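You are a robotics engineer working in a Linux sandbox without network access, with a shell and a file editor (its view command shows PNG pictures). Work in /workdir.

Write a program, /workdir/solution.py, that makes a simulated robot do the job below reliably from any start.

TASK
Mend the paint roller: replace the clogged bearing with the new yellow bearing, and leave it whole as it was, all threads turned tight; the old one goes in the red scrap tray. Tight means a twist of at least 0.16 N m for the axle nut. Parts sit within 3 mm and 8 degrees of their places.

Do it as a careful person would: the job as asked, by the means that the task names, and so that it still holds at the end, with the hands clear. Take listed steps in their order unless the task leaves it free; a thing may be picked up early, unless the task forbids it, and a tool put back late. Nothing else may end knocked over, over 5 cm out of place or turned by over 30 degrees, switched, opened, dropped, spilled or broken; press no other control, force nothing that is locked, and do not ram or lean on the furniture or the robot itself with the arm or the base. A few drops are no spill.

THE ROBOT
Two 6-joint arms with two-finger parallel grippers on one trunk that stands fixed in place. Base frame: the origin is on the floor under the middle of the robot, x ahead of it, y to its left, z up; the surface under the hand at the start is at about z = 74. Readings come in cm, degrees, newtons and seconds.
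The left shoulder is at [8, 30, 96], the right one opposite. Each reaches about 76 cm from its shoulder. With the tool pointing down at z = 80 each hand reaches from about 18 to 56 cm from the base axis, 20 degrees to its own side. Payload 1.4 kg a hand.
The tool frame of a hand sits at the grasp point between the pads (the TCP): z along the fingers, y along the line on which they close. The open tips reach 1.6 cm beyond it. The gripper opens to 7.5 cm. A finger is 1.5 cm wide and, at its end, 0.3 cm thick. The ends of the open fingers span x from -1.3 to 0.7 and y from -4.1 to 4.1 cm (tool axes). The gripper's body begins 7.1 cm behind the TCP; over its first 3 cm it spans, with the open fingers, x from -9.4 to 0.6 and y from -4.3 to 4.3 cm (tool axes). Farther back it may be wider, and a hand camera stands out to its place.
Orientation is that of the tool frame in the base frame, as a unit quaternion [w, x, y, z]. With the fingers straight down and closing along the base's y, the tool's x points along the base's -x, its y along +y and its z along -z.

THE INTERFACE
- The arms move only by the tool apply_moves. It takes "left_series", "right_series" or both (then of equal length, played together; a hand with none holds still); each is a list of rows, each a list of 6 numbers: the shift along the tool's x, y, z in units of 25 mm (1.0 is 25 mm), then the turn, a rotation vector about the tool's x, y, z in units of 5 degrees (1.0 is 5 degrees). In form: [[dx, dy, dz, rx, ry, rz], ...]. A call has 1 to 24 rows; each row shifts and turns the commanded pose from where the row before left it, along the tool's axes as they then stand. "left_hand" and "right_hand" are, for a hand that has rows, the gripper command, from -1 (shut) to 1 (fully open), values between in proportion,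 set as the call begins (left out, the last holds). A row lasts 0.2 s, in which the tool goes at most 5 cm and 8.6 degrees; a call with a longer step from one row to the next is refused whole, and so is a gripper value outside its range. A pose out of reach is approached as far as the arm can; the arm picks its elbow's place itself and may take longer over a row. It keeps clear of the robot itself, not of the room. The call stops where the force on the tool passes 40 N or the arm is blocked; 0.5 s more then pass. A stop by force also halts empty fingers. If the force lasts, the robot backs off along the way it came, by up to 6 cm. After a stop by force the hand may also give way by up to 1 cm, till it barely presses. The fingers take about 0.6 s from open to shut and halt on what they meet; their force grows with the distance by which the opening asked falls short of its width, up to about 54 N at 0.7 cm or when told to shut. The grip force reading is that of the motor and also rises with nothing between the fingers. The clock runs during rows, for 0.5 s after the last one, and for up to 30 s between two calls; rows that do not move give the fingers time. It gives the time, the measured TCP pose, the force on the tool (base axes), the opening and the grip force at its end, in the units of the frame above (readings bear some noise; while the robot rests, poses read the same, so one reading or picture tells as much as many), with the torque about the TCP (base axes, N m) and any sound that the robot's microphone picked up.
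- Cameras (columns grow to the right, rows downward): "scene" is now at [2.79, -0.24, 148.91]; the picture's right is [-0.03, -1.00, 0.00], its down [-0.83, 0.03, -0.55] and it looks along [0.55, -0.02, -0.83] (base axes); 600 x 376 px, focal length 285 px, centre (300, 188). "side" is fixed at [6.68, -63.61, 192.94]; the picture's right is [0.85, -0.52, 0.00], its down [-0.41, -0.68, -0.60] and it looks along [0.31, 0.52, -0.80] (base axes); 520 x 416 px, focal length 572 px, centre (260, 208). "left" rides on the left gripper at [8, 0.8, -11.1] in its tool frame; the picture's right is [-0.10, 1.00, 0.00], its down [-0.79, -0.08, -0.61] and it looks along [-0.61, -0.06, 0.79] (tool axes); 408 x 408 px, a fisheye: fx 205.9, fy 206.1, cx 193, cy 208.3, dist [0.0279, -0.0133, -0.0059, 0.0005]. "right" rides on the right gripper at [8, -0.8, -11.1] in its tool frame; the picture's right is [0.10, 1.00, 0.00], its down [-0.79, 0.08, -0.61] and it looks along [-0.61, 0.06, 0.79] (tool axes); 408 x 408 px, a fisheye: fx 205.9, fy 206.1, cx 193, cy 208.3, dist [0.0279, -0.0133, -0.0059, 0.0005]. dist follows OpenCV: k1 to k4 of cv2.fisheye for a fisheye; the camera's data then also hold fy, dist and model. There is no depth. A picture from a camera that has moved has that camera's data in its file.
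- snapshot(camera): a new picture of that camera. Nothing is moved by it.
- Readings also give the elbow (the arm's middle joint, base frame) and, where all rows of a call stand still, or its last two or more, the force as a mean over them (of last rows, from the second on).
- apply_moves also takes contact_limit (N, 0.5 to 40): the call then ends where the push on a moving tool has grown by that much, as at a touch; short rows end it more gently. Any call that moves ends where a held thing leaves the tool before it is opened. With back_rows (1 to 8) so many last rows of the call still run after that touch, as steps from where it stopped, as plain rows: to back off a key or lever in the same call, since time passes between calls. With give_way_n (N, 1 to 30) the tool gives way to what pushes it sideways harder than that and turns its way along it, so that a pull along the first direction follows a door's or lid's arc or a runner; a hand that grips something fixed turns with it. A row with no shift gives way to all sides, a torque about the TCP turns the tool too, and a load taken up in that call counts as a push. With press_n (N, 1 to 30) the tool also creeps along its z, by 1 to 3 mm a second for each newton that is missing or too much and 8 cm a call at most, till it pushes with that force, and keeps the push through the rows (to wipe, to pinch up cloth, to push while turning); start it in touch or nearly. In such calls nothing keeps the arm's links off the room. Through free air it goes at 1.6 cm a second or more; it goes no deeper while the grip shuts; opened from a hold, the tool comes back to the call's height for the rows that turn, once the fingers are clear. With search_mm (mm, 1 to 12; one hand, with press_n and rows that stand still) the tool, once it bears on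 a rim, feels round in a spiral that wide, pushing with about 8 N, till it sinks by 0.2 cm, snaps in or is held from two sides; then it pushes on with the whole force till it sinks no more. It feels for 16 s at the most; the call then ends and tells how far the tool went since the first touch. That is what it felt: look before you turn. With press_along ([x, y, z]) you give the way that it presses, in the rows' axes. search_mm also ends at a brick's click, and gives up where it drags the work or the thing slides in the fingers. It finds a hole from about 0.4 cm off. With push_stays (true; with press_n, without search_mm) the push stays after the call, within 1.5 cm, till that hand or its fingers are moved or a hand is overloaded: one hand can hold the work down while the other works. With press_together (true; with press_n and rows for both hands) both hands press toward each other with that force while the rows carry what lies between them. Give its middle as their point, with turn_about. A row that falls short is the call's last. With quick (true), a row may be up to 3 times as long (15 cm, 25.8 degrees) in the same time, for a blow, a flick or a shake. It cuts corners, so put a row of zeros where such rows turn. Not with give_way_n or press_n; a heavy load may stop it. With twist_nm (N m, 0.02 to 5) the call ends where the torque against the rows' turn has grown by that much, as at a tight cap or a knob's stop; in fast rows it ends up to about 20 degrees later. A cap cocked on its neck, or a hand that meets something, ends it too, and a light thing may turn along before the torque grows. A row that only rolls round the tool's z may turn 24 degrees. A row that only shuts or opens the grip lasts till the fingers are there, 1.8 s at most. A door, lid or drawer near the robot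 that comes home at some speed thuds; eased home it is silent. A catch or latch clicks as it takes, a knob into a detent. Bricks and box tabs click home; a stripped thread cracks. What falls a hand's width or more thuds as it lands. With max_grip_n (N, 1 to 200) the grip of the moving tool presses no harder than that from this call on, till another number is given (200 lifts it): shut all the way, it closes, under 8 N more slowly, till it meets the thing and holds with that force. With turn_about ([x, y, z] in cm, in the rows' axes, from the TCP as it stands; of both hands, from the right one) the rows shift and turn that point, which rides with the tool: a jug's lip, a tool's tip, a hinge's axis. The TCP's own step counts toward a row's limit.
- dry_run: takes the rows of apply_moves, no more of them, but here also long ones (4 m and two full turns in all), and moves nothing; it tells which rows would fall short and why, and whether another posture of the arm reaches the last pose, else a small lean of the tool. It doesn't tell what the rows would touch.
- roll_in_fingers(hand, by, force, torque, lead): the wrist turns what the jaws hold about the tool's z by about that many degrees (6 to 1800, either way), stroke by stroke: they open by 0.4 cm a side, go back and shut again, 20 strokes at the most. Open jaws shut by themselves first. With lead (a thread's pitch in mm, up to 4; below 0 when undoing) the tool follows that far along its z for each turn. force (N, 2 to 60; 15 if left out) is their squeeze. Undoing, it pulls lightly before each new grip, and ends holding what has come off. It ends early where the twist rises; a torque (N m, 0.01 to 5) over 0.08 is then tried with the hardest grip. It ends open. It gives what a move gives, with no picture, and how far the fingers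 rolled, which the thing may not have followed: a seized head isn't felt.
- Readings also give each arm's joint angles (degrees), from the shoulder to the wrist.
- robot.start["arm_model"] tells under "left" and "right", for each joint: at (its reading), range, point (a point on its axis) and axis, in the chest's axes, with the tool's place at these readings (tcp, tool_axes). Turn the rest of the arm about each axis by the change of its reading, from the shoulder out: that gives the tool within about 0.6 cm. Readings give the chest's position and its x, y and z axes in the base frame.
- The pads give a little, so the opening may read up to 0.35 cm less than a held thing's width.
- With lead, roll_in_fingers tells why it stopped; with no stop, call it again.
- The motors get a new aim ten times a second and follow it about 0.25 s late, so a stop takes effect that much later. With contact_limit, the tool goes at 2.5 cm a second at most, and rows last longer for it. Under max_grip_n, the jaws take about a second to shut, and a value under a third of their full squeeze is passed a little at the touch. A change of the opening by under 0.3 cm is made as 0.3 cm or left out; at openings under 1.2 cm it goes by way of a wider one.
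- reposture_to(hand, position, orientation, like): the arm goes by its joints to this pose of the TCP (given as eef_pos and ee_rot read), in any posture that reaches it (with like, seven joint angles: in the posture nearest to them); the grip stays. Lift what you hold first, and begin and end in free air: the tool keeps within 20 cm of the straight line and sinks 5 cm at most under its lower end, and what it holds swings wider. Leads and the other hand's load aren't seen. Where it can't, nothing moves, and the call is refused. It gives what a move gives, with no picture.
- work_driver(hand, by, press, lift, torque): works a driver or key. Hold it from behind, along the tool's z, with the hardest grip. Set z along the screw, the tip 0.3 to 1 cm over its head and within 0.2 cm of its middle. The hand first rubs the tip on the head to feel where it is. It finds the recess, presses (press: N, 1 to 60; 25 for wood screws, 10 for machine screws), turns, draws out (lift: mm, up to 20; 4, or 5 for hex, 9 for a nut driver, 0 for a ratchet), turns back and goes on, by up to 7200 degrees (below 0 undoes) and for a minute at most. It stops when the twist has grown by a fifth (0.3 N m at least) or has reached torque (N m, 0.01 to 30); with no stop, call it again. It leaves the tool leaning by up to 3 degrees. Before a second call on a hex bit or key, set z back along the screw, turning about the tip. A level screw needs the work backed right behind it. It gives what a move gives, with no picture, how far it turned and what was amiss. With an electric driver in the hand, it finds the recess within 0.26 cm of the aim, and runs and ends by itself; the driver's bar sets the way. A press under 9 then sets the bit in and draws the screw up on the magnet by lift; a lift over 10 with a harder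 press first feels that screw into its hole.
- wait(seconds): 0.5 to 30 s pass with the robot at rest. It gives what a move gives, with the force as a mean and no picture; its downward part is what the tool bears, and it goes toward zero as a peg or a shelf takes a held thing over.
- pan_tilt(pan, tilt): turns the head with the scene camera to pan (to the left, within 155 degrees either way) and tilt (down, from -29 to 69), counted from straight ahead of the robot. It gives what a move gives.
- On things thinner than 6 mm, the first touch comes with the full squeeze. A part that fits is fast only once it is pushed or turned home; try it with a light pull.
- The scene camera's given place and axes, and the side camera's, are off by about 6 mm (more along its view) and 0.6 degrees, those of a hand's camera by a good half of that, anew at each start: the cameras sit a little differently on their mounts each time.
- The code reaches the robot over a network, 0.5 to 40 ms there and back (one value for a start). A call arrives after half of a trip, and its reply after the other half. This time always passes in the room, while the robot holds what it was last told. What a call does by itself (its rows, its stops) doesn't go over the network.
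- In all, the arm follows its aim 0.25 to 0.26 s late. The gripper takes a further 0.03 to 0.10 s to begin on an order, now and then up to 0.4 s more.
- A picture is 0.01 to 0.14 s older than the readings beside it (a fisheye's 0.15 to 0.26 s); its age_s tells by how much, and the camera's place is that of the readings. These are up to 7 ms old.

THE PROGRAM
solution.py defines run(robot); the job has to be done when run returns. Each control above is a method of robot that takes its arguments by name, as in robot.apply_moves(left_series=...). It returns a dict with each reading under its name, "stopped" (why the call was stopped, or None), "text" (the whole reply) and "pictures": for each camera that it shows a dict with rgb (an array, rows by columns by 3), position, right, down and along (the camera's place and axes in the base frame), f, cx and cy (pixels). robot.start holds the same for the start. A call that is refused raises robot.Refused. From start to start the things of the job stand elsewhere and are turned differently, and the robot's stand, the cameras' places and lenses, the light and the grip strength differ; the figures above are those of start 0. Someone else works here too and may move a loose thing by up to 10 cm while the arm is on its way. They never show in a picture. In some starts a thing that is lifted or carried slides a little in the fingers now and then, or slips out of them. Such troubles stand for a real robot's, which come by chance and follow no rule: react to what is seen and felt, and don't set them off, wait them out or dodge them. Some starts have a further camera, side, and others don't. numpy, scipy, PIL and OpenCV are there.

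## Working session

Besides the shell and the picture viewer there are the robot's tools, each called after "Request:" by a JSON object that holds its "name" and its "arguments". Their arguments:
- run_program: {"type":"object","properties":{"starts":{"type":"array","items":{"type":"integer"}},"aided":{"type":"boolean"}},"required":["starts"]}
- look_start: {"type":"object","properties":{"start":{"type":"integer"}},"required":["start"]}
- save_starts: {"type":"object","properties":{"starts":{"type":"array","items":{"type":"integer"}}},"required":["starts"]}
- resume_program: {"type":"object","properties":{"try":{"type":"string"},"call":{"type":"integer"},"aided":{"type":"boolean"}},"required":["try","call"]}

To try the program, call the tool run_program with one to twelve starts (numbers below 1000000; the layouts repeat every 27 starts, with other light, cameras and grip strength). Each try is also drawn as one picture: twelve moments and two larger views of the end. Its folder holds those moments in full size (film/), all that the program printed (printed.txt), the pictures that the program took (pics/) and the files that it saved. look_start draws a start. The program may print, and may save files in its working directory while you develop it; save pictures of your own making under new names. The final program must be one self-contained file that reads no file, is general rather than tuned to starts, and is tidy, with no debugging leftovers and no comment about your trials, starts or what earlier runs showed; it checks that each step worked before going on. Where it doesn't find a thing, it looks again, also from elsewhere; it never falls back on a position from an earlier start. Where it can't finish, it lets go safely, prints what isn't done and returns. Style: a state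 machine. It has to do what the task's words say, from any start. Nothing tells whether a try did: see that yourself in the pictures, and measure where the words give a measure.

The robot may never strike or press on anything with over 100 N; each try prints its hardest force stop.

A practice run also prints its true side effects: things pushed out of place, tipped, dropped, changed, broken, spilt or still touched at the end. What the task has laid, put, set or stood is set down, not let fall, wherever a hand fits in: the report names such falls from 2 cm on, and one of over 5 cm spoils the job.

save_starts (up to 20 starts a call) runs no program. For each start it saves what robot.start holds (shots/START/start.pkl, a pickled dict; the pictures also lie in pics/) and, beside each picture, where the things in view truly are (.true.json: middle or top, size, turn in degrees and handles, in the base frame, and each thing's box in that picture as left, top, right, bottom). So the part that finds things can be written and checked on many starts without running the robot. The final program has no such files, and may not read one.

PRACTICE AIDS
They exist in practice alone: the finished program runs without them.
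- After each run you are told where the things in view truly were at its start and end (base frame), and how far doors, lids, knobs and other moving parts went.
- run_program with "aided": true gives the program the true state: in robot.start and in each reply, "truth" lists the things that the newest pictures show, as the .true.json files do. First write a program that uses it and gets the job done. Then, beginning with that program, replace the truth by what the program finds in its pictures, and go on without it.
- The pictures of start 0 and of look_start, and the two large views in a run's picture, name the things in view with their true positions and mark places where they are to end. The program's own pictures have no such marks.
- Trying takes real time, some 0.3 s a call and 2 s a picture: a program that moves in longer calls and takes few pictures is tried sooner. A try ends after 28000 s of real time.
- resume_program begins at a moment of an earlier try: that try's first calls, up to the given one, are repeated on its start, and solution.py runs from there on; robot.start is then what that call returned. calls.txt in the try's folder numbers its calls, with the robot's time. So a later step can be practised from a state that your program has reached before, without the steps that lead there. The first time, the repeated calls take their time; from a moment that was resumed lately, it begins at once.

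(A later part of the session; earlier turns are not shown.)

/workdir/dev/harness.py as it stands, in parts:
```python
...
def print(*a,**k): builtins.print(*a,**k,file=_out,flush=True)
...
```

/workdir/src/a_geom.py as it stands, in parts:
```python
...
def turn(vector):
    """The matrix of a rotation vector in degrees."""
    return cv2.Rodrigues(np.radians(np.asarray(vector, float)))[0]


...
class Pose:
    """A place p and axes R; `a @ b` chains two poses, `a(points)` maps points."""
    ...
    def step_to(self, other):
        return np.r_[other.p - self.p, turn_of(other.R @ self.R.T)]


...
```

View /workdir/tmp/m.png

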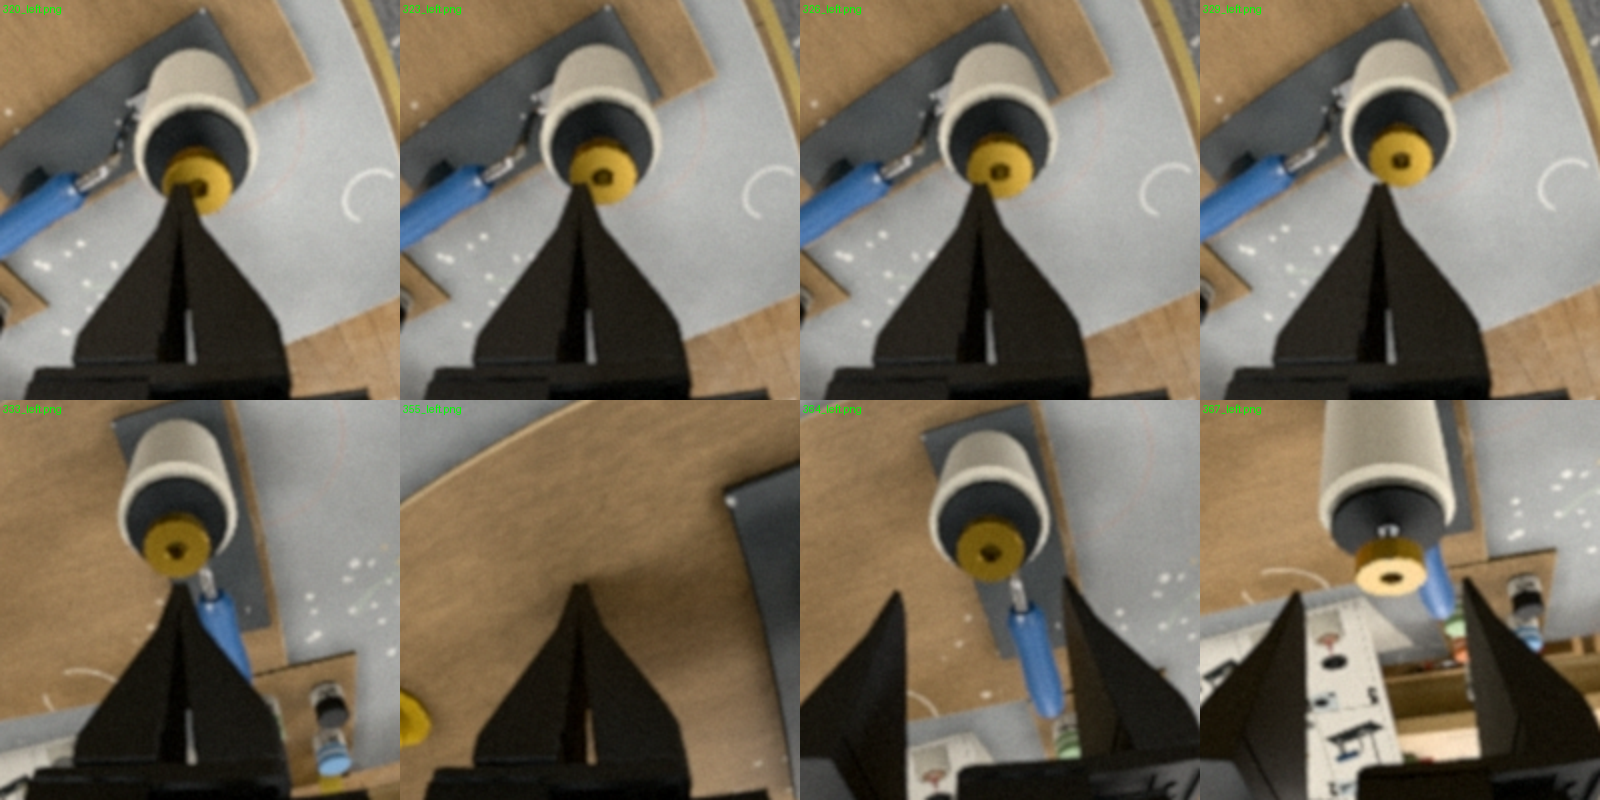

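```bash
cd /workdir; cat > dev/calls.py <<'E'
import sys,pickle
for f in ('a_geom',): exec(open(f'/workdir/src/{f}.py').read())
np.set_printoptions(precision=2, suppress=True, linewidth=220)
L=pickle.load(open(sys.argv[1]+'/log.pkl','rb')); a,b=int(sys.argv[2]),int(sys.argv[3]); h=sys.argv[4] if len(sys.argv)>4 else 'left'
def rp(r):
    w,x,y,z=r[h+'_ee_rot']; return Pose(r[h+'_eef_pos'],Rotation.from_quat([x,y,z,w]).as_matrix())
n=0; C=rp(L['start'])
for x in L['log']:
    if x[0]!='call': continue
    n+=1
    _,name,k,r=x
    s=k.get(h+'_series')
    for row in s or []: C=C@Pose(np.array(row[:3])*2.5,turn(np.array(row[3:])*5))
    if not a<=n<=b or name in('snapshot','wait','pan_tilt'): continue
    print(n,(len(s),round(float(np.abs(s).sum()),1),k.get(h+'_hand')) if s else (name,k),r['clock'],r[h+'_eef_pos'],'cmd-read',rp(r).step_to(C),'F',r[h+'_wrist_force'],r[h+'_width'],r['stopped'] or '', [l for l in r['text'].split('\n')[1:] if not l.startswith(('left','right','chest','head'))] or '')
E
python3 dev/calls.py runs/008_start10 140 208 | cut -c1-190
```

```text
140 (1, 0.2, None) 193.8 [43.17, 23.12, 91.34] cmd-read [-0.29 -0.09  0.18  0.12 -1.16 -0.57] F [4.7, -1.0, 1.4] 3.55  
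141 (1, 0.3, None) 194.6 [43.21, 23.03, 91.47] cmd-read [-0.36 -0.02  0.3   0.05 -1.5  -0.4 ] F [6.4, -1.3, 0.6] 3.55  
142 (1, 0.2, None) 195.3 [43.25, 23.0, 91.71] cmd-read [-0.36  0.03  0.18  0.09 -0.97 -0.19] F [4.2, -2.2, 0.3] 3.55  
143 (1, 0.4, None) 196.0 [43.24, 23.02, 91.67] cmd-read [-0.49  0.13 -0.04  0.13 -0.33 -0.01] F [2.6, 0.0, 0.6] 3.55  
144 (1, 0.5, None) 196.8 [43.03, 23.23, 91.51] cmd-read [-0.45  0.08 -0.23  0.13  0.09 -0.05] F [-3.1, 0.5, -0.7] 3.55  
145 (1, 0.4, None) 197.6 [43.05, 23.2, 91.5] cmd-read [-0.51  0.01 -0.63  0.09  0.79  0.01] F [0.8, -0.8, 1.4] 3.55  
146 (1, 0.4, None) 198.3 [43.03, 23.18, 91.45] cmd-read [-0.55 -0.08 -0.95 -0.02  1.36  0.02] F [-0.9, 0.6, 0.9] 3.55  
147 (1, 0.3, None) 199.1 [42.93, 23.21, 90.86] cmd-read [-0.44 -0.2  -0.62 -0.22  0.77  0.05] F [-7.6, 1.7, -1.6] 3.55  
148 (1, 0.3, None) 199.8 [42.91, 23.03, 90.84] cmd-read [-0.35 -0.11 -0.28 -0.24  0.13  0.13] F [-2.3, 0.5, -0.4] 3.55  
149 (1, 0.6, None) 200.6 [43.0, 23.05, 90.93] cmd-read [-0.29 -0.06  0.18 -0.23 -0.69  0.22] F [2.0, -0.4, -1.1] 3.55  
150 (3, 0.0, -1.0) 202.5 [42.88, 23.01, 90.92] cmd-read [-0.17 -0.02  0.19 -0.29 -0.93  0.22] F [-1.2, 0.3, 0.7] 2.58  
151 (1, 0.0, None) 203.2 [42.88, 23.01, 90.92] cmd-read [-0.17 -0.02  0.19 -0.29 -0.93  0.22] F [-1.1, 0.2, -0.5] 2.58  
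152 (24, 30.1, None) 208.5 [43.27, 23.23, 91.13] cmd-read [-0.14  0.02  0.53  0.02 -1.47  0.99] F [6.2, 0.6, 0.3] 2.43  
153 (2, 1.2, None) 209.5 [43.26, 23.25, 91.12] cmd-read [-0.13  0.    0.55 -0.07 -1.64  1.23] F [5.2, 0.3, -0.5] 2.43  
154 (3, 0.8, None) 210.6 [43.17, 23.18, 91.25] cmd-read [ 0.16 -0.04  1.62 -0.06 -2.33  0.77] F [-4.0, 0.9, -4.7] 2.43  
157 (2, 0.9, None) 212.6 [43.23, 23.05, 91.15] cmd-read [-0.21 -0.23  0.55 -0.4  -1.74  0.26] F [5.8, 1.4, -0.1] 2.43  
158 (3, 0.0, -0.039999999999999925) 213.9 [43.25, 23.01, 91.5] cmd-read [-0.23 -0.19  0.2  -0.32 -1.01  0.19] F [5.9, 0.6, 0.8] 3.65  
159 (24, 29.1, None) 219.2 [43.34, 22.98, 91.34] cmd-read [-0.43 -0.15  0.2  -0.49 -1.07 -0.71] F [5.5, -1.8, 0.7] 3.65  
160 (3, 2.3, None) 220.3 [43.36, 23.11, 91.38] cmd-read [-0.46 -0.28  0.16 -0.34 -0.89 -0.77] F [1.9, -1.1, 0.4] 3.65  
161 (1, 0.6, None) 221.1 [43.37, 22.87, 91.89] cmd-read [-0.36 -0.22  0.14 -0.3  -1.09 -0.61] F [4.8, -1.5, 0.2] 3.65  
162 (1, 0.1, None) 221.9 [43.33, 22.81, 91.84] cmd-read [-0.36 -0.13  0.14 -0.24 -1.18 -0.33] F [3.1, 0.3, -1.3] 3.65  
163 (1, 0.2, None) 222.7 [43.35, 22.86, 91.97] cmd-read [-0.36 -0.1   0.12 -0.04 -0.91 -0.24] F [-0.1, 0.2, -1.1] 3.65  
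164 (1, 0.3, None) 223.4 [43.31, 22.9, 91.76] cmd-read [-0.38 -0.05  0.09  0.17 -0.81 -0.2 ] F [5.0, -1.5, 0.1] 3.65  
165 (1, 0.5, None) 224.1 [43.16, 22.94, 91.65] cmd-read [-0.45  0.04 -0.1   0.28 -0.37 -0.06] F [4.8, -1.8, 1.3] 3.65  
166 (1, 0.4, None) 224.9 [43.1, 22.99, 91.57] cmd-read [-0.55  0.05 -0.37  0.26  0.22  0.05] F [3.0, -0.3, 0.1] 3.65  
167 (1, 0.5, None) 225.6 [43.05, 23.05, 91.53] cmd-read [-0.68  0.04 -0.7   0.3   0.89  0.21] F [-0.3, 0.0, -0.1] 3.65  
168 (1, 0.3, None) 226.3 [42.95, 23.16, 91.42] cmd-read [-0.66 -0.09 -0.9   0.47  1.02  0.02] F [-5.0, 0.9, -0.2] 3.65  
169 (1, 0.1, None) 227.0 [42.94, 23.01, 91.2] cmd-read [-0.63 -0.09 -0.7   0.25  0.69  0.13] F [-1.0, 0.8, 0.0] 3.65  
170 (1, 0.2, None) 227.7 [42.96, 23.02, 91.2] cmd-read [-0.61 -0.1  -0.56  0.1   0.61  0.21] F [0.0, -0.4, 0.2] 3.65  
171 (3, 0.0, -1.0) 229.5 [42.89, 23.04, 91.19] cmd-read [-0.54 -0.12 -0.55  0.19  0.37  0.05] F [-2.8, 1.4, 0.3] 2.6  
172 (1, 0.0, None) 230.2 [42.89, 23.04, 91.19] cmd-read [-0.54 -0.12 -0.55  0.19  0.37  0.05] F [-2.9, 1.8, -0.4] 2.6  
173 (24, 30.5, None) 235.5 [43.21, 23.12, 91.43] cmd-read [-0.14  0.04  0.31 -0.09 -2.    0.95] F [9.5, -1.2, -0.1] 2.56  
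174 (2, 1.2, None) 236.5 [43.2, 23.12, 91.41] cmd-read [-0.13  0.05  0.33 -0.11 -1.6   0.93] F [5.3, -0.4, 0.2] 2.56  
175 (3, 0.8, None) 237.6 [43.2, 23.05, 91.64] cmd-read [ 0.08  0.01  1.33 -0.44 -2.24  0.41] F [-6.7, 0.6, -8.9] 2.56  
178 (2, 0.7, None) 239.6 [43.17, 23.04, 91.45] cmd-read [-0.1   0.04  0.29 -0.64 -1.71  0.46] F [4.2, 0.1, -1.2] 2.56  
179 (3, 0.0, -0.039999999999999925) 240.9 [43.3, 23.04, 91.49] cmd-read [-0.23  0.04  0.25 -0.54 -1.24  0.46] F [3.9, 0.2, 0.4] 3.57  
180 (24, 29.2, None) 246.2 [43.41, 22.79, 91.41] cmd-read [-0.49  0.01  0.16 -0.45 -1.19 -0.69] F [4.9, -1.6, 0.6] 3.57  
181 (3, 2.3, None) 247.4 [43.38, 22.82, 91.37] cmd-read [-0.47 -0.01  0.19 -0.22 -1.1  -0.51] F [4.8, -1.0, 0.6] 3.57  
182 (1, 0.5, None) 248.1 [43.35, 22.81, 91.67] cmd-read [-0.22  0.01  0.38 -0.12 -1.82 -0.5 ] F [0.3, 0.7, -1.0] 3.57  
183 (1, 0.4, None) 248.8 [43.37, 22.89, 91.9] cmd-read [-0.24  0.08  0.48  0.19 -1.73 -0.47] F [2.9, -0.7, -1.4] 3.57  
184 (1, 0.2, None) 249.5 [43.39, 22.9, 92.15] cmd-read [-0.26  0.1   0.41  0.1  -1.83 -0.38] F [6.5, -1.9, 2.1] 3.57  
185 (1, 0.1, None) 250.3 [43.38, 22.91, 92.15] cmd-read [-0.26  0.1   0.46  0.07 -1.89 -0.32] F [4.4, -1.4, 0.1] 3.57  
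186 (1, 0.1, None) 251.0 [43.38, 22.94, 92.21] cmd-read [-0.27  0.08  0.5   0.18 -1.85 -0.33] F [3.7, -0.2, -1.9] 3.57  
187 (1, 0.0, None) 251.7 [43.37, 22.87, 92.29] cmd-read [-0.26  0.14  0.46  0.12 -1.81 -0.33] F [-1.1, 0.6, -1.0] 3.57  
188 (1, 0.0, None) 252.4 [43.38, 22.88, 92.31] cmd-read [-0.27  0.16  0.42  0.14 -1.77 -0.32] F [2.4, 0.9, -1.2] 3.57  
189 (1, 0.0, None) 253.2 [43.39, 22.94, 92.31] cmd-read [-0.27  0.13  0.39  0.15 -1.72 -0.31] F [2.6, -1.1, -0.2] 3.57  
190 (1, 0.1, None) 253.9 [43.4, 22.96, 92.35] cmd-read [-0.3   0.1   0.29  0.26 -1.53 -0.3 ] F [6.2, -1.9, 1.3] 3.57  
191 (1, 0.2, None) 254.6 [43.38, 22.9, 92.31] cmd-read [-0.31  0.13  0.1   0.21 -1.22 -0.23] F [5.8, -1.3, 0.4] 3.57  
192 (3, 0.0, -1.0) 256.3 [42.99, 22.99, 92.32] cmd-read [ 0.08  0.04  0.09 -0.   -2.12 -0.14] F [1.8, -0.6, -0.1] 2.58  
193 (1, 0.0, None) 257.0 [42.99, 22.99, 92.32] cmd-read [ 0.08  0.04  0.09 -0.   -2.12 -0.14] F [1.7, 0.1, -0.4] 2.58  
194 (24, 30.8, None) 262.4 [43.15, 23.04, 92.39] cmd-read [-0.05  0.24 -0.64  0.28 -1.21  1.47] F [4.2, 0.1, 3.3] 2.43  
195 (2, 1.2, None) 263.3 [43.17, 23.03, 92.4] cmd-read [-0.08  0.25 -0.64  0.4  -1.11  1.1 ] F [3.7, 0.2, 3.1] 2.43  
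196 (3, 0.7, None) 264.4 [43.11, 22.98, 92.44] cmd-read [ 0.2   0.27  0.53  0.25 -1.69  0.92] F [-6.4, -0.3, -6.4] 2.43  
199 (2, 0.7, None) 266.4 [43.16, 22.99, 92.39] cmd-read [ 0.01  0.34 -0.71  0.34 -1.14  1.  ] F [3.9, -0.7, 4.5] 2.43  
200 (3, 0.0, -0.039999999999999925) 267.7 [43.46, 22.99, 92.35] cmd-read [-0.29  0.34 -0.67  0.36 -0.32  0.83] F [1.2, 0.0, 1.5] 3.63  
201 (24, 29.1, None) 273.1 [43.53, 22.93, 91.41] cmd-read [-0.47  0.12  0.24  0.2  -1.   -1.05] F [7.0, -1.9, 0.9] 3.63  
202 (3, 2.3, None) 274.2 [43.4, 22.96, 91.47] cmd-read [-0.35  0.1   0.18  0.08 -1.17 -0.61] F [5.4, -2.3, 0.5] 3.63  
203 (1, 0.5, None) 274.9 [43.41, 23.0, 91.71] cmd-read [-0.23  0.02  0.44 -0.09 -1.82 -0.7 ] F [6.6, -2.9, -0.4] 3.63  
204 (1, 0.2, None) 275.6 [43.42, 23.01, 91.89] cmd-read [-0.25 -0.01  0.49 -0.04 -1.7  -0.55] F [7.2, -2.3, 1.3] 3.63  
205 (1, 0.1, None) 276.4 [43.41, 23.02, 91.88] cmd-read [-0.27 -0.03  0.56 -0.06 -1.91 -0.47] F [5.0, -2.2, 0.2] 3.63  
206 (1, 0.1, None) 277.1 [43.4, 22.99, 91.89] cmd-read [-0.28 -0.03  0.66 -0.11 -2.07 -0.31] F [1.9, -1.0, -1.0] 3.63  
207 (1, 0.1, None) 277.8 [43.4, 22.98, 91.9] cmd-read [-0.31 -0.03  0.67 -0.1  -2.06 -0.1 ] F [2.4, 0.2, 0.0] 3.63  
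208 (1, 0.0, None) 278.5 [43.41, 22.98, 92.12] cmd-read [-0.32 -0.04  0.46  0.05 -1.78 -0.06] F [6.6, -1.3, 0.6] 3.63  
```

```bash
cd /workdir && wc -l src/*.py dev/*.py && cat src/a_geom.py
```

```text
  215 src/a_geom.py
  115 src/b_board.py
  197 src/c_arm.py
   57 dev/base.py
   15 dev/calls.py
   43 dev/cam.py
   26 dev/e1.py
   25 dev/e2.py
   21 dev/e3.py
   30 dev/e4.py
   15 dev/e5.py
   32 dev/e6.py
   60 dev/fit0.py
   46 dev/harness.py
   28 dev/kin.py
   18 dev/mont.py
  943 total
import cv2
import numpy as np
from scipy.ndimage import map_coordinates
from scipy.spatial.transform import Rotation

UP = np.array([0.0, 0.0, 1.0])
FINGERS_DOWN = np.diag([-1.0, 1.0, -1.0])
REAL_JOINTS = [0, 1, 3, 4, 5, 6]


# ---------------------------------------------------------------- geometry

def unit(v):
    v = np.asarray(v, float)
    return v / np.maximum(np.linalg.norm(v, axis=-1, keepdims=True), 1e-12)


def turn(vector):
    """The matrix of a rotation vector in degrees."""
    return cv2.Rodrigues(np.radians(np.asarray(vector, float)))[0]


def turn_of(matrix):
    """The rotation vector, in degrees, of a matrix."""
    return np.degrees(Rotation.from_matrix(matrix).as_rotvec())


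def angle_between(a, b):
    return float(np.degrees(np.arccos(np.clip(unit(a) @ unit(b), -1, 1))))


class Pose:
    """A place p and axes R; `a @ b` chains two poses, `a(points)` maps points."""

    def __init__(self, p=(0, 0, 0), R=np.eye(3)):
        self.p, self.R = np.array(p, float), np.array(R, float)

    def __matmul__(self, other):
        return Pose(self(other.p), self.R @ other.R)

    def __call__(self, points):
        return np.asarray(points, float) @ self.R.T + self.p

    @property
    def inv(self):
        return Pose(-self.R.T @ self.p, self.R.T)

    def shifted(self, by):
        return Pose(self.p + by, self.R)

    def nudged(self, step):
        """Shifted by step[:3] and turned about its own place by step[3:], in the outer axes."""
        return Pose(self.p + step[:3], turn(step[3:]) @ self.R)

    def step_to(self, other):
        return np.r_[other.p - self.p, turn_of(other.R @ self.R.T)]


def tool_axes(heading, lean=0.0):
    """Fingers down, the camera behind them as seen along `heading`; `lean` points them ahead."""
    return turn([0, 0, heading]) @ turn([0, -lean, 0]) @ FINGERS_DOWN


def derivative(function, size, step=1e-2):
    """The Jacobian at zero of a function of `size` numbers, along a new last axis."""
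    base = function(np.zeros(size))
    return np.stack([(function(e * step) - base) / step for e in np.eye(size)], -1)


class Kinematics:
    def __init__(self, start, side):
        model = start["arm_model"][side]
        chest = Pose(start["chest position"], np.array(start["chest axes"]).T)
        self.home = np.array(model["at"])[REAL_JOINTS]
        self.limits = np.array(model["range"])[REAL_JOINTS]
        self.points = chest(np.array(model["point"])[REAL_JOINTS])
        self.axes = unit(np.array(model["axis"])[REAL_JOINTS] @ chest.R.T)
        self.tool = chest @ Pose(model["tcp"], Rotation.from_matrix(np.array(model["tool_axes"]).T).as_matrix())

    def chain(self, q):
        """The tool's pose, and each joint's place and axis."""
        link, points, axes = Pose(), [], []
        for point, axis, angle in zip(self.points, self.axes, q - self.home):
            points.append(link(point))
            axes.append(link.R @ axis)
            R = turn(axis * angle)
            link = link @ Pose(point - R @ point, R)
        return link @ self.tool, np.array(points), np.array(axes)

    def pose(self, q):
        return self.chain(q)[0]

    def solve(self, goal, seed):
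        """The joint angles nearest to `seed` for a pose, and whether they get there."""
        q = np.array(seed, float)
        for _ in range(40):
            pose, points, axes = self.chain(q)
            error = pose.step_to(goal)
            if np.abs(error).max() < 2e-3:
                return q, True
            J = np.vstack([np.radians(np.cross(axes, pose.p - points)).T, axes.T])
            step = np.linalg.solve(J.T @ J + 1e-4 * np.eye(6), J.T @ error)
            q += step * min(1.0, 20 / np.abs(step).max())
            q[2] = max(q[2], 5.0)
        return q, False

    def margin(self, q):
        """Degrees left to the nearest joint limit or to a stretched elbow."""
        return min((q - self.limits[:, 0]).min(), (self.limits[:, 1] - q).min(), (q[2] - 20) / 2)


# ---------------------------------------------------------------- pictures

class View:
    """A picture with its lens and its camera's pose."""

    def __init__(self, picture):
        self.rgb = np.asarray(picture["rgb"], np.float32)
        axes = np.array([picture["right"], picture["down"], picture["along"]]).T
        self.pose = Pose(picture["position"], Rotation.from_matrix(axes).as_matrix())
        self.focal = np.array([picture["f"], picture.get("fy", picture["f"])])
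        self.centre = np.array([picture["cx"], picture["cy"]]) - 0.5
        self.fisheye = picture["dist"] if picture.get("model") == "fisheye" else None
        self.free = np.ones(self.rgb.shape[:2], bool)

    def bend(self, angle):
        k, a = self.fisheye, angle * angle
        return 1 + a * (k[0] + a * (k[1] + a * (k[2] + a * k[3])))

    def project(self, points, pose=None):
        pose = pose or self.pose
        X = (np.asarray(points, float) - pose.p) @ pose.R
        if self.fisheye is None:
            return X[..., :2] / np.maximum(X[..., 2:], 1e-3) * self.focal + self.centre
        r = np.hypot(X[..., 0], X[..., 1]) + 1e-12
        angle = np.minimum(np.arctan2(r, X[..., 2]), 1.5)
        return X[..., :2] * (angle * self.bend(angle) / r)[..., None] * self.focal + self.centre

    def rays(self, pixels):
        m = (np.asarray(pixels, float) - self.centre) / self.focal
        if self.fisheye is None:
            return unit(np.concatenate([m, np.ones_like(m[..., :1])], -1)) @ self.pose.R.T
        bent = np.linalg.norm(m, axis=-1, keepdims=True) + 1e-12
        angle = bent
        for _ in range(6):
            angle = bent / self.bend(angle)
        return np.concatenate([m * np.sin(angle) / bent, np.cos(angle)], -1) @ self.pose.R.T

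    def on_level(self, pixels, z):
        rays = self.rays(pixels)
        return self.pose.p + rays * (z - self.pose.p[2]) / np.minimum(rays[..., 2:], -1e-3)

    def look_up(self, image, pixels, outside=0):
        i = np.round(pixels).astype(int)
        h, w = image.shape[:2]
        inside = (i[..., 0] >= 0) & (i[..., 0] < w) & (i[..., 1] >= 0) & (i[..., 1] < h)
        values = image[np.clip(i[..., 1], 0, h - 1), np.clip(i[..., 0], 0, w - 1)]
        values[~inside] = outside
        return values

    def shows(self, pixels):
        return self.look_up(self.free, pixels, False)

    def across(self, points, tangents, outward, pose=None):
        """Pixels of edge points, and the unit directions that cross the edges outward there."""
        pixels = self.project(points, pose)
        along = self.project(points + 0.01 * tangents, pose) - pixels
        normals = unit(np.c_[along[:, 1], -along[:, 0]])
        side = ((self.project(points + 0.01 * outward, pose) - pixels) * normals).sum(1)
        return pixels, normals * np.where(side < 0, -1, 1)[:, None]


def blur(image, sigma):
    return cv2.GaussianBlur(np.asarray(image, np.float32), (0, 0), sigma)


def sample(image, pixels):
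    return map_coordinates(image, [pixels[..., 1], pixels[..., 0]], order=1, mode="nearest")


def steepest_drop(image, pixels, normals, reach, least, signs=1.0):
    """How far along each normal the image falls most steeply, and where there is such an edge."""
    t = np.arange(-reach - 1, reach + 1.01, 0.25)
    line = pixels[:, None] + normals[:, None] * t[None, :, None]
    beside = np.c_[-normals[:, 1], normals[:, 0]][:, None]
    profile = sum(sample(image, line + beside * k) for k in (-1, 0, 1)) / 3
    drop = (profile[:, :-6] - profile[:, 6:]) * np.reshape(signs, (-1, 1))
    k = np.clip(drop.argmax(1), 1, drop.shape[1] - 2)
    a, b, c = (drop[np.arange(len(k)), k + d] for d in (-1, 0, 1))
    peak = np.clip(0.5 * (a - c) / np.minimum(a - 2 * b + c, -1e-6), -1, 1)
    return t[3:-3][k] + 0.25 * peak, (b >= a) & (b >= c) & (b > least)


def robust_step(A, b, scale, prior, offset, weight):
    """Solves A x = b with outliers, under a Gaussian prior (information `prior`) on offset + x."""
    x = np.zeros(A.shape[1])
    for _ in range(8):
        w = weight / (1 + ((b - A @ x) / scale) ** 2)
        information = A.T @ (A * w[:, None])
        x = np.linalg.solve(information + prior, A.T @ (w * b) - prior @ offset)
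    return x, information, b - A @ x


def line_points(a, b, count):
    a, b = np.array(a, float), np.array(b, float)
    return a + (b - a) * ((np.arange(count) + 0.5) / count)[:, None]


def behind_rod(points, eye, a, b, radius):
    """Which points a rod from a to b hides from the eye."""
    rod = line_points(a, b, 12) - eye
    distance = np.linalg.norm(points - eye, axis=1)[:, None]
    along = (points - eye) / distance @ rod.T
    t = np.clip(along, 0, distance)
    return ((rod * rod).sum(1) - 2 * t * along + t * t).min(1) < radius ** 2
```

```bash
cd /workdir && cat src/c_arm.py && cat dev/harness.py && cat dev/e6.py && cat dev/build.sh
```

```text
# ---------------------------------------------------------------- an arm

class Trouble(Exception):
    """A step did not work; the state machine decides how to go on."""


class Link:
    """The robot, with its newest readings."""

    def __init__(self, robot):
        self.robot, self.reply = robot, robot.start

    def call(self, name, **arguments):
        try:
            reply = getattr(self.robot, name)(**arguments)
        except self.robot.Refused as refusal:
            raise Trouble(f"{name} was refused: {refusal}")
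        if "left_eef_pos" in reply:
            self.reply = reply
        return reply

    def view(self, camera):
        return View(self.call("snapshot", camera=camera)["pictures"][camera])


class Arm:
    """Moves a hand to true poses in the work frame.

    A Kalman filter, fed by the hand camera's views of the board, learns how the readings differ from the truth.
    Its state: joint offsets, the joints' momentary play, the board's pose, the camera's mount, a momentary shift.
    """
    OFFSETS, PLAY, BOARD, MOUNT, SHIFT = slice(0, 6), slice(6, 12), slice(12, 18), slice(18, 24), slice(24, 27)
    SPREAD = np.array([1.0, 1.2, 1.5, 2.5, 3.0, 2.0] + [0.2, 0.12, 0.15, 0.25, 0.25, 0.3]
                      + [0.8, 0.8, 0.5, 0.2, 0.2, 0.8] + [0.04] * 3 + [0.25] * 3 + [0.05] * 3)
    PASSING = np.r_[6:12, 24:27]
    FRICTION = np.array([0.35, 1.1, 1.0, 0.7, 0.65, 0.5])      # degrees by which a joint may trail its command

    def __init__(self, link, side):
        self.link, self.side = link, side
        self.kinematics = Kinematics(link.robot.start, side)
        self.command = self.aim = self.read_joints()
        self.given_mounts = [self.read_pose().inv @ View(link.robot.start["pictures"][side]).pose]
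        self.mount = self.given_mounts[0]
        self.board = Pose()
        self.state, self.covariance = np.zeros(27), np.diag(self.SPREAD ** 2)
        self.seen_from = self.command

    # -- readings

    def reading(self, name):
        return self.link.reply[f"{self.side}_{name}"]

    def read_pose(self):
        w, x, y, z = self.reading("ee_rot")
        return Pose(self.reading("eef_pos"), Rotation.from_quat([x, y, z, w]).as_matrix())

    def read_joints(self):
        """The joint angles, sharpened by the tool's place, which is read more finely."""
        q = np.array(self.reading("joint angles"))[REAL_JOINTS]
        pose, points, axes = self.kinematics.chain(q)
        J = np.vstack([np.radians(np.cross(axes, pose.p - points)).T * 8, axes.T])
        error = pose.step_to(self.read_pose()) * [8, 8, 8, 1, 1, 1]
        return q + np.linalg.solve(J.T @ J + np.eye(6), J.T @ error)

    @property
    def width(self):
        return self.reading("width")

    # -- from readings to the truth and back

    def camera_at(self, q, state):
        flange = self.kinematics.pose(q + state[self.OFFSETS] + state[self.PLAY])
        tool = (self.board.nudged(state[self.BOARD]).inv @ flange).shifted(state[self.SHIFT])
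        return tool @ self.mount.nudged(state[self.MOUNT])

    def tool_at(self, q):
        return self.camera_at(q, self.state) @ self.true_mount.inv

    @property
    def true_mount(self):
        return self.mount.nudged(self.state[self.MOUNT])

    @property
    def pose(self):
        return self.tool_at(self.read_joints())

    def joints_for(self, pose, seed=None):
        """The joint readings at which the tool truly has that pose, and the margin there (negative: out of reach)."""
        error = self.state[self.OFFSETS] + self.state[self.PLAY]
        goal = self.board.nudged(self.state[self.BOARD]) @ pose.shifted(-self.state[self.SHIFT])
        q, reached = self.kinematics.solve(goal, (self.aim if seed is None else seed) + error)
        return q - error, self.kinematics.margin(q - error) if reached else -90.0

    # -- looking

    def calibrate_mount(self):
        mount, share = fit_mount(self.link.view(self.side), self.given_mounts[0], self.width)
        if share > 0.6:
            self.mount = mount
        return share > 0.6

    def look(self, rods=(ROLLER, HANDLE)):
        """Takes a picture, corrects the filter by it, and returns it with the camera's pose in the work frame."""
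        self.link.call("wait", seconds=0.5)
        view = self.link.view(self.side)
        self.given_mounts.append(self.read_pose().inv @ view.pose)
        first = self.given_mounts[0]
        given = first.nudged(np.median([first.step_to(m) for m in self.given_mounts], axis=0))
        q = self.kinematics.solve(view.pose @ given.inv, self.read_joints())[0]
        keep = np.ones(27)
        keep[self.PASSING] = 0.9 * np.exp(-np.abs(q - self.seen_from).max() / 20)
        self.seen_from = q
        self.state = self.state * keep
        self.covariance = self.covariance * np.outer(keep, keep) + np.diag((1 - keep ** 2) * self.SPREAD ** 2)
        guess = self.camera_at(q, self.state)
        H = derivative(lambda d: guess.step_to(self.camera_at(q, self.state + d)), 27)
        spread = H @ self.covariance @ H.T
        view.free = hand_mask(view, self.true_mount, self.width)
        step, information, view.agreement = fit_camera(view, guess, spread, rods)
        if view.agreement > 0.5:
            gain = self.covariance @ H.T @ np.linalg.inv(spread)
            after = np.linalg.inv(np.linalg.inv(spread) + information)
            self.state = self.state + gain @ step
            self.covariance = self.covariance - gain @ (spread - after) @ gain.T
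            rest = self.camera_at(q, self.state).step_to(guess.nudged(step))
            self.state = self.state + gain @ rest
        view.pose = self.camera_at(q, self.state)
        view.tool = view.pose @ self.true_mount.inv
        return view

    # -- moving

    def play(self, commands, rest=0, **options):
        """Sends joint-space commands as rows, then `rest` rows that stand still."""
        commands = list(commands)
        commands += [commands[-1] if commands else self.command] * rest
        for first in range(0, len(commands), 24):
            batch, rows = commands[first:first + 24], []
            before = self.kinematics.pose(self.command)
            for q in batch:
                after = self.kinematics.pose(q)
                step = before.inv @ after
                rows.append([*(step.p / 2.5).tolist(), *(turn_of(step.R) / 5).tolist()])
                before = after
            reply = self.link.call("apply_moves", **{f"{self.side}_series": rows}, **options)
            self.command = batch[-1]
            if reply["stopped"]:
                self.command = self.aim = self.read_joints()
                raise Trouble(f"the {self.side} arm was stopped: {reply['stopped']}")

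    def glide(self, q, speed=2.5, rest=1, lag=None):
        """Goes to the joint readings q, in rows of `speed` cm at the most."""
        goal = q if lag is None else q + lag
        way = self.kinematics.pose(self.command).step_to(self.kinematics.pose(goal))
        count = int(max(np.linalg.norm(way[:3]) / speed, np.abs(goal - self.command).max() / (2 * speed),
                        np.linalg.norm(way[3:]) / (2.4 * speed))) + 1
        start, self.aim = self.command, q
        self.play([start + (goal - start) * k / count for k in range(1, count + 1)], rest)

    def move(self, *poses, speed=2.5, rest=1):
        """Goes through true poses along straight lines, leading each joint by part of its friction."""
        here, q, commands = self.tool_at(self.aim), self.aim, []
        lead = np.clip(self.command - self.read_joints(), -self.FRICTION, self.FRICTION)
        for pose in poses:
            way = here.step_to(pose)
            count = int(max(np.linalg.norm(way[:3]) / speed, np.linalg.norm(way[3:]) / min(6.0, 3 * speed))) + 1
            for k in range(1, count + 1):
                before = q
                q, margin = self.joints_for(here.nudged(way * k / count), q)
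                if margin < 0:
                    raise Trouble(f"a pose is out of the {self.side} arm's reach")
                lead = np.clip(lead + 2 * (q - before), -0.6 * self.FRICTION, 0.6 * self.FRICTION)
                commands.append(q + lead)
            here = pose
        self.aim = q
        self.play(commands, rest)

    def settle(self, pose, within=0.05, height=0.1, tries=10):
        """Works the friction lag off until the readings put the tool at the pose; returns what is left."""
        self.aim = self.joints_for(pose)[0]
        gain = np.full(6, 0.8)
        for _ in range(tries):
            error = self.pose.step_to(pose)
            if np.hypot(*error[:2]) < within and abs(error[2]) < height and np.linalg.norm(error[3:]) < 0.4 + 4 * within:
                break
            q = self.read_joints()
            wanted = self.aim - q
            step = np.clip(gain * wanted, -0.3 * self.FRICTION - abs(wanted), 0.3 * self.FRICTION + abs(wanted))
            self.play([q + np.clip(self.command + step - q, -2.5 * self.FRICTION, 2.5 * self.FRICTION)])
            left = (self.aim - self.read_joints()) * np.sign(wanted)
            gain = np.where((left > 0.7 * abs(wanted)) & (left > 0.08), np.minimum(1.6 * gain, 2.5), 0.7)
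        return self.pose.step_to(pose)

    def set_opening(self, width, **options):
        self.play([], 3, **{f"{self.side}_hand": float(np.clip(width / 3.75 - 1, -1, 1))}, **options)


# ---- dev harness
import pickle, time, traceback
np.set_printoptions(precision=2, suppress=True, linewidth=220)
LOG=[]
_call=Link.call
def _logged(self,name,**k):
    r=_call(self,name,**k); LOG.append(('call',name,k,r)); return r
Link.call=_logged
_look=Arm.look
def _look2(self,*a,**k):
    v=_look(self,*a,**k); LOG.append(('look',self.side,dict(pose=(v.pose.p,v.pose.R),tool=(v.tool.p,v.tool.R),agree=v.agreement,width=self.width,state=self.state.copy(),n=ncalls()),None)); return v
Arm.look=_look2
def ncalls(): return sum(1 for x in LOG if x[0]=='call')
def true_board(start):
    T={t['name']:t for t in start['truth']}; b=T['roller work board']; R=turn([0,0,b['yaw']+90])
    return Pose(np.r_[b['centre'][:2],74.9]+R@[-9,26,0],R)
def truth(link,board,*names):
    for x in LOG[::-1]:
        if x[0]=='call' and x[1]=='snapshot': break
    for t in x[3].get('truth',[]):
        if any(n in t['name'] for n in names) and 'centre' in t: print('      TRUE',t['name'],board.inv(t['centre']),t['size'],'yaw',t['yaw'],'tilt',t['tilt'],np.array(t['foot_top_z'])-74.9)
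def show(a,tag=''):
    p=a.pose; print(f'[{ncalls()}]',tag,'p',p.p,'zaxis',p.R[:,2].round(3).tolist(),'lag',a.command-a.read_joints(),'F',a.reading('wrist_force'),'T',a.reading('ft_torque'),'w',a.width,a.reading('finger_force'))
def devsave(robot): pickle.dump({'start':robot.start,'log':LOG},open('log.pkl','wb'))
def begin(robot,side='left'):
    link=Link(robot); B=true_board(robot.start)
    a=Arm(link,side); a.board=B
    p=a.pose; a.move(p.shifted([-3,0,7]))
    print('mount',a.calibrate_mount(),a.given_mounts[0].step_to(a.mount))
    d=B.R.T@(B.p-a.kinematics.points[0]); hd=np.degrees(np.arctan2(d[1],d[0]))
    for pos,h,l in (((-3,0,22),0,15),((-2,0,21),50,12),((-2,0,21),-50,12),((-2,0,20),0,8)):
        P=Pose(pos,turn([0,0,hd])@turn([0,-l,0])@tool_axes(h))
        a.move(P); b=a.pose; v=a.look()
    print('state',v.agreement,a.state[:6])
    return link,B,a,hd
def servo(a,P,n=2,rods=(ROLLER,HANDLE),**k):
    for i in range(n):
        n0=ncalls(); e=a.settle(P,**k); n1=ncalls(); v=a.look(rods); print('   servo',n1-n0,e,'seen',v.tool.step_to(P),round(v.agreement,2))
    return v
def brief(r,side='left'): print('   ',[l for l in r['text'].split('\n') if not l.startswith(('right' if side=='left' else 'left','chest','head')) and 'elbow' not in l])
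import builtins
_out=open('out.txt','w')
def print(*a,**k): builtins.print(*a,**k,file=_out,flush=True)
def pexc(): print(traceback.format_exc())
def at(x,y,z,h,l=0): return Pose((x,y,z),tool_axes(h,l))
def undo_nut(link,B,a,hd):
        P=at(0,0,18,hd); a.move(P); servo(a,P,1)
        a.set_opening(3.6)
        z=16.15
        for k in range(26):
            P=at(0,0,z,hd-75); a.move(P); a.settle(P,within=.1) if k else servo(a,P,2)
            a.set_opening(0,max_grip_n=25); a.play([],1)
            z+=.0625; P=at(0,0,z,hd+75); a.move(P,speed=2); p0=a.pose.p
            a.move(P.shifted([0,0,.7]),speed=.4); rise=a.pose.p-p0
            v=a.look(); print(k,'rise',rise,v.tool.p,'F',a.reading('wrist_force'),a.width); truth(link,B,'nut')
            if rise[2]>.45: break
            a.move(P)
            a.set_opening(3.6)
        return P
def run(robot):
    try:
        link,B,a,hd=begin(robot)
        P=undo_nut(link,B,a,hd)
        for dz in (1.2,1.8,2.6):
            a.move(P.shifted([0,0,dz]),speed=.4); v=a.look(); show(a); truth(link,B,'nut','black')
        a.move(at(0,0,20,hd,5)); a.look()
        a.move(at(-2,-10,20,hd-10,5),at(-2,-10,6,hd-10)); a.look(); truth(link,B,'nut')
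        P=at(-2,-10,2.5,hd-10); a.move(P); servo(a,P,1); truth(link,B,'nut')
        for z in (2.2,2.0,1.8,1.6):
            a.move(at(-2,-10,z,hd-10),speed=.3); show(a)
        a.look(); truth(link,B,'nut')
        a.set_opening(4.5); a.move(at(-2,-10,6,hd-10)); a.look(); truth(link,B,'nut')
        a.move(at(-2,-10,20,hd-10,5),at(0,0,19,hd)); a.set_opening(6); a.look()
        a.move(at(-1,0,18,hd,30)); a.look()
    except Exception: pexc()
    finally: devsave(robot)
#!/bin/bash
cd /workdir; cat src/*.py dev/harness.py "$@" > solution.py; python3 -m py_compile solution.py
```

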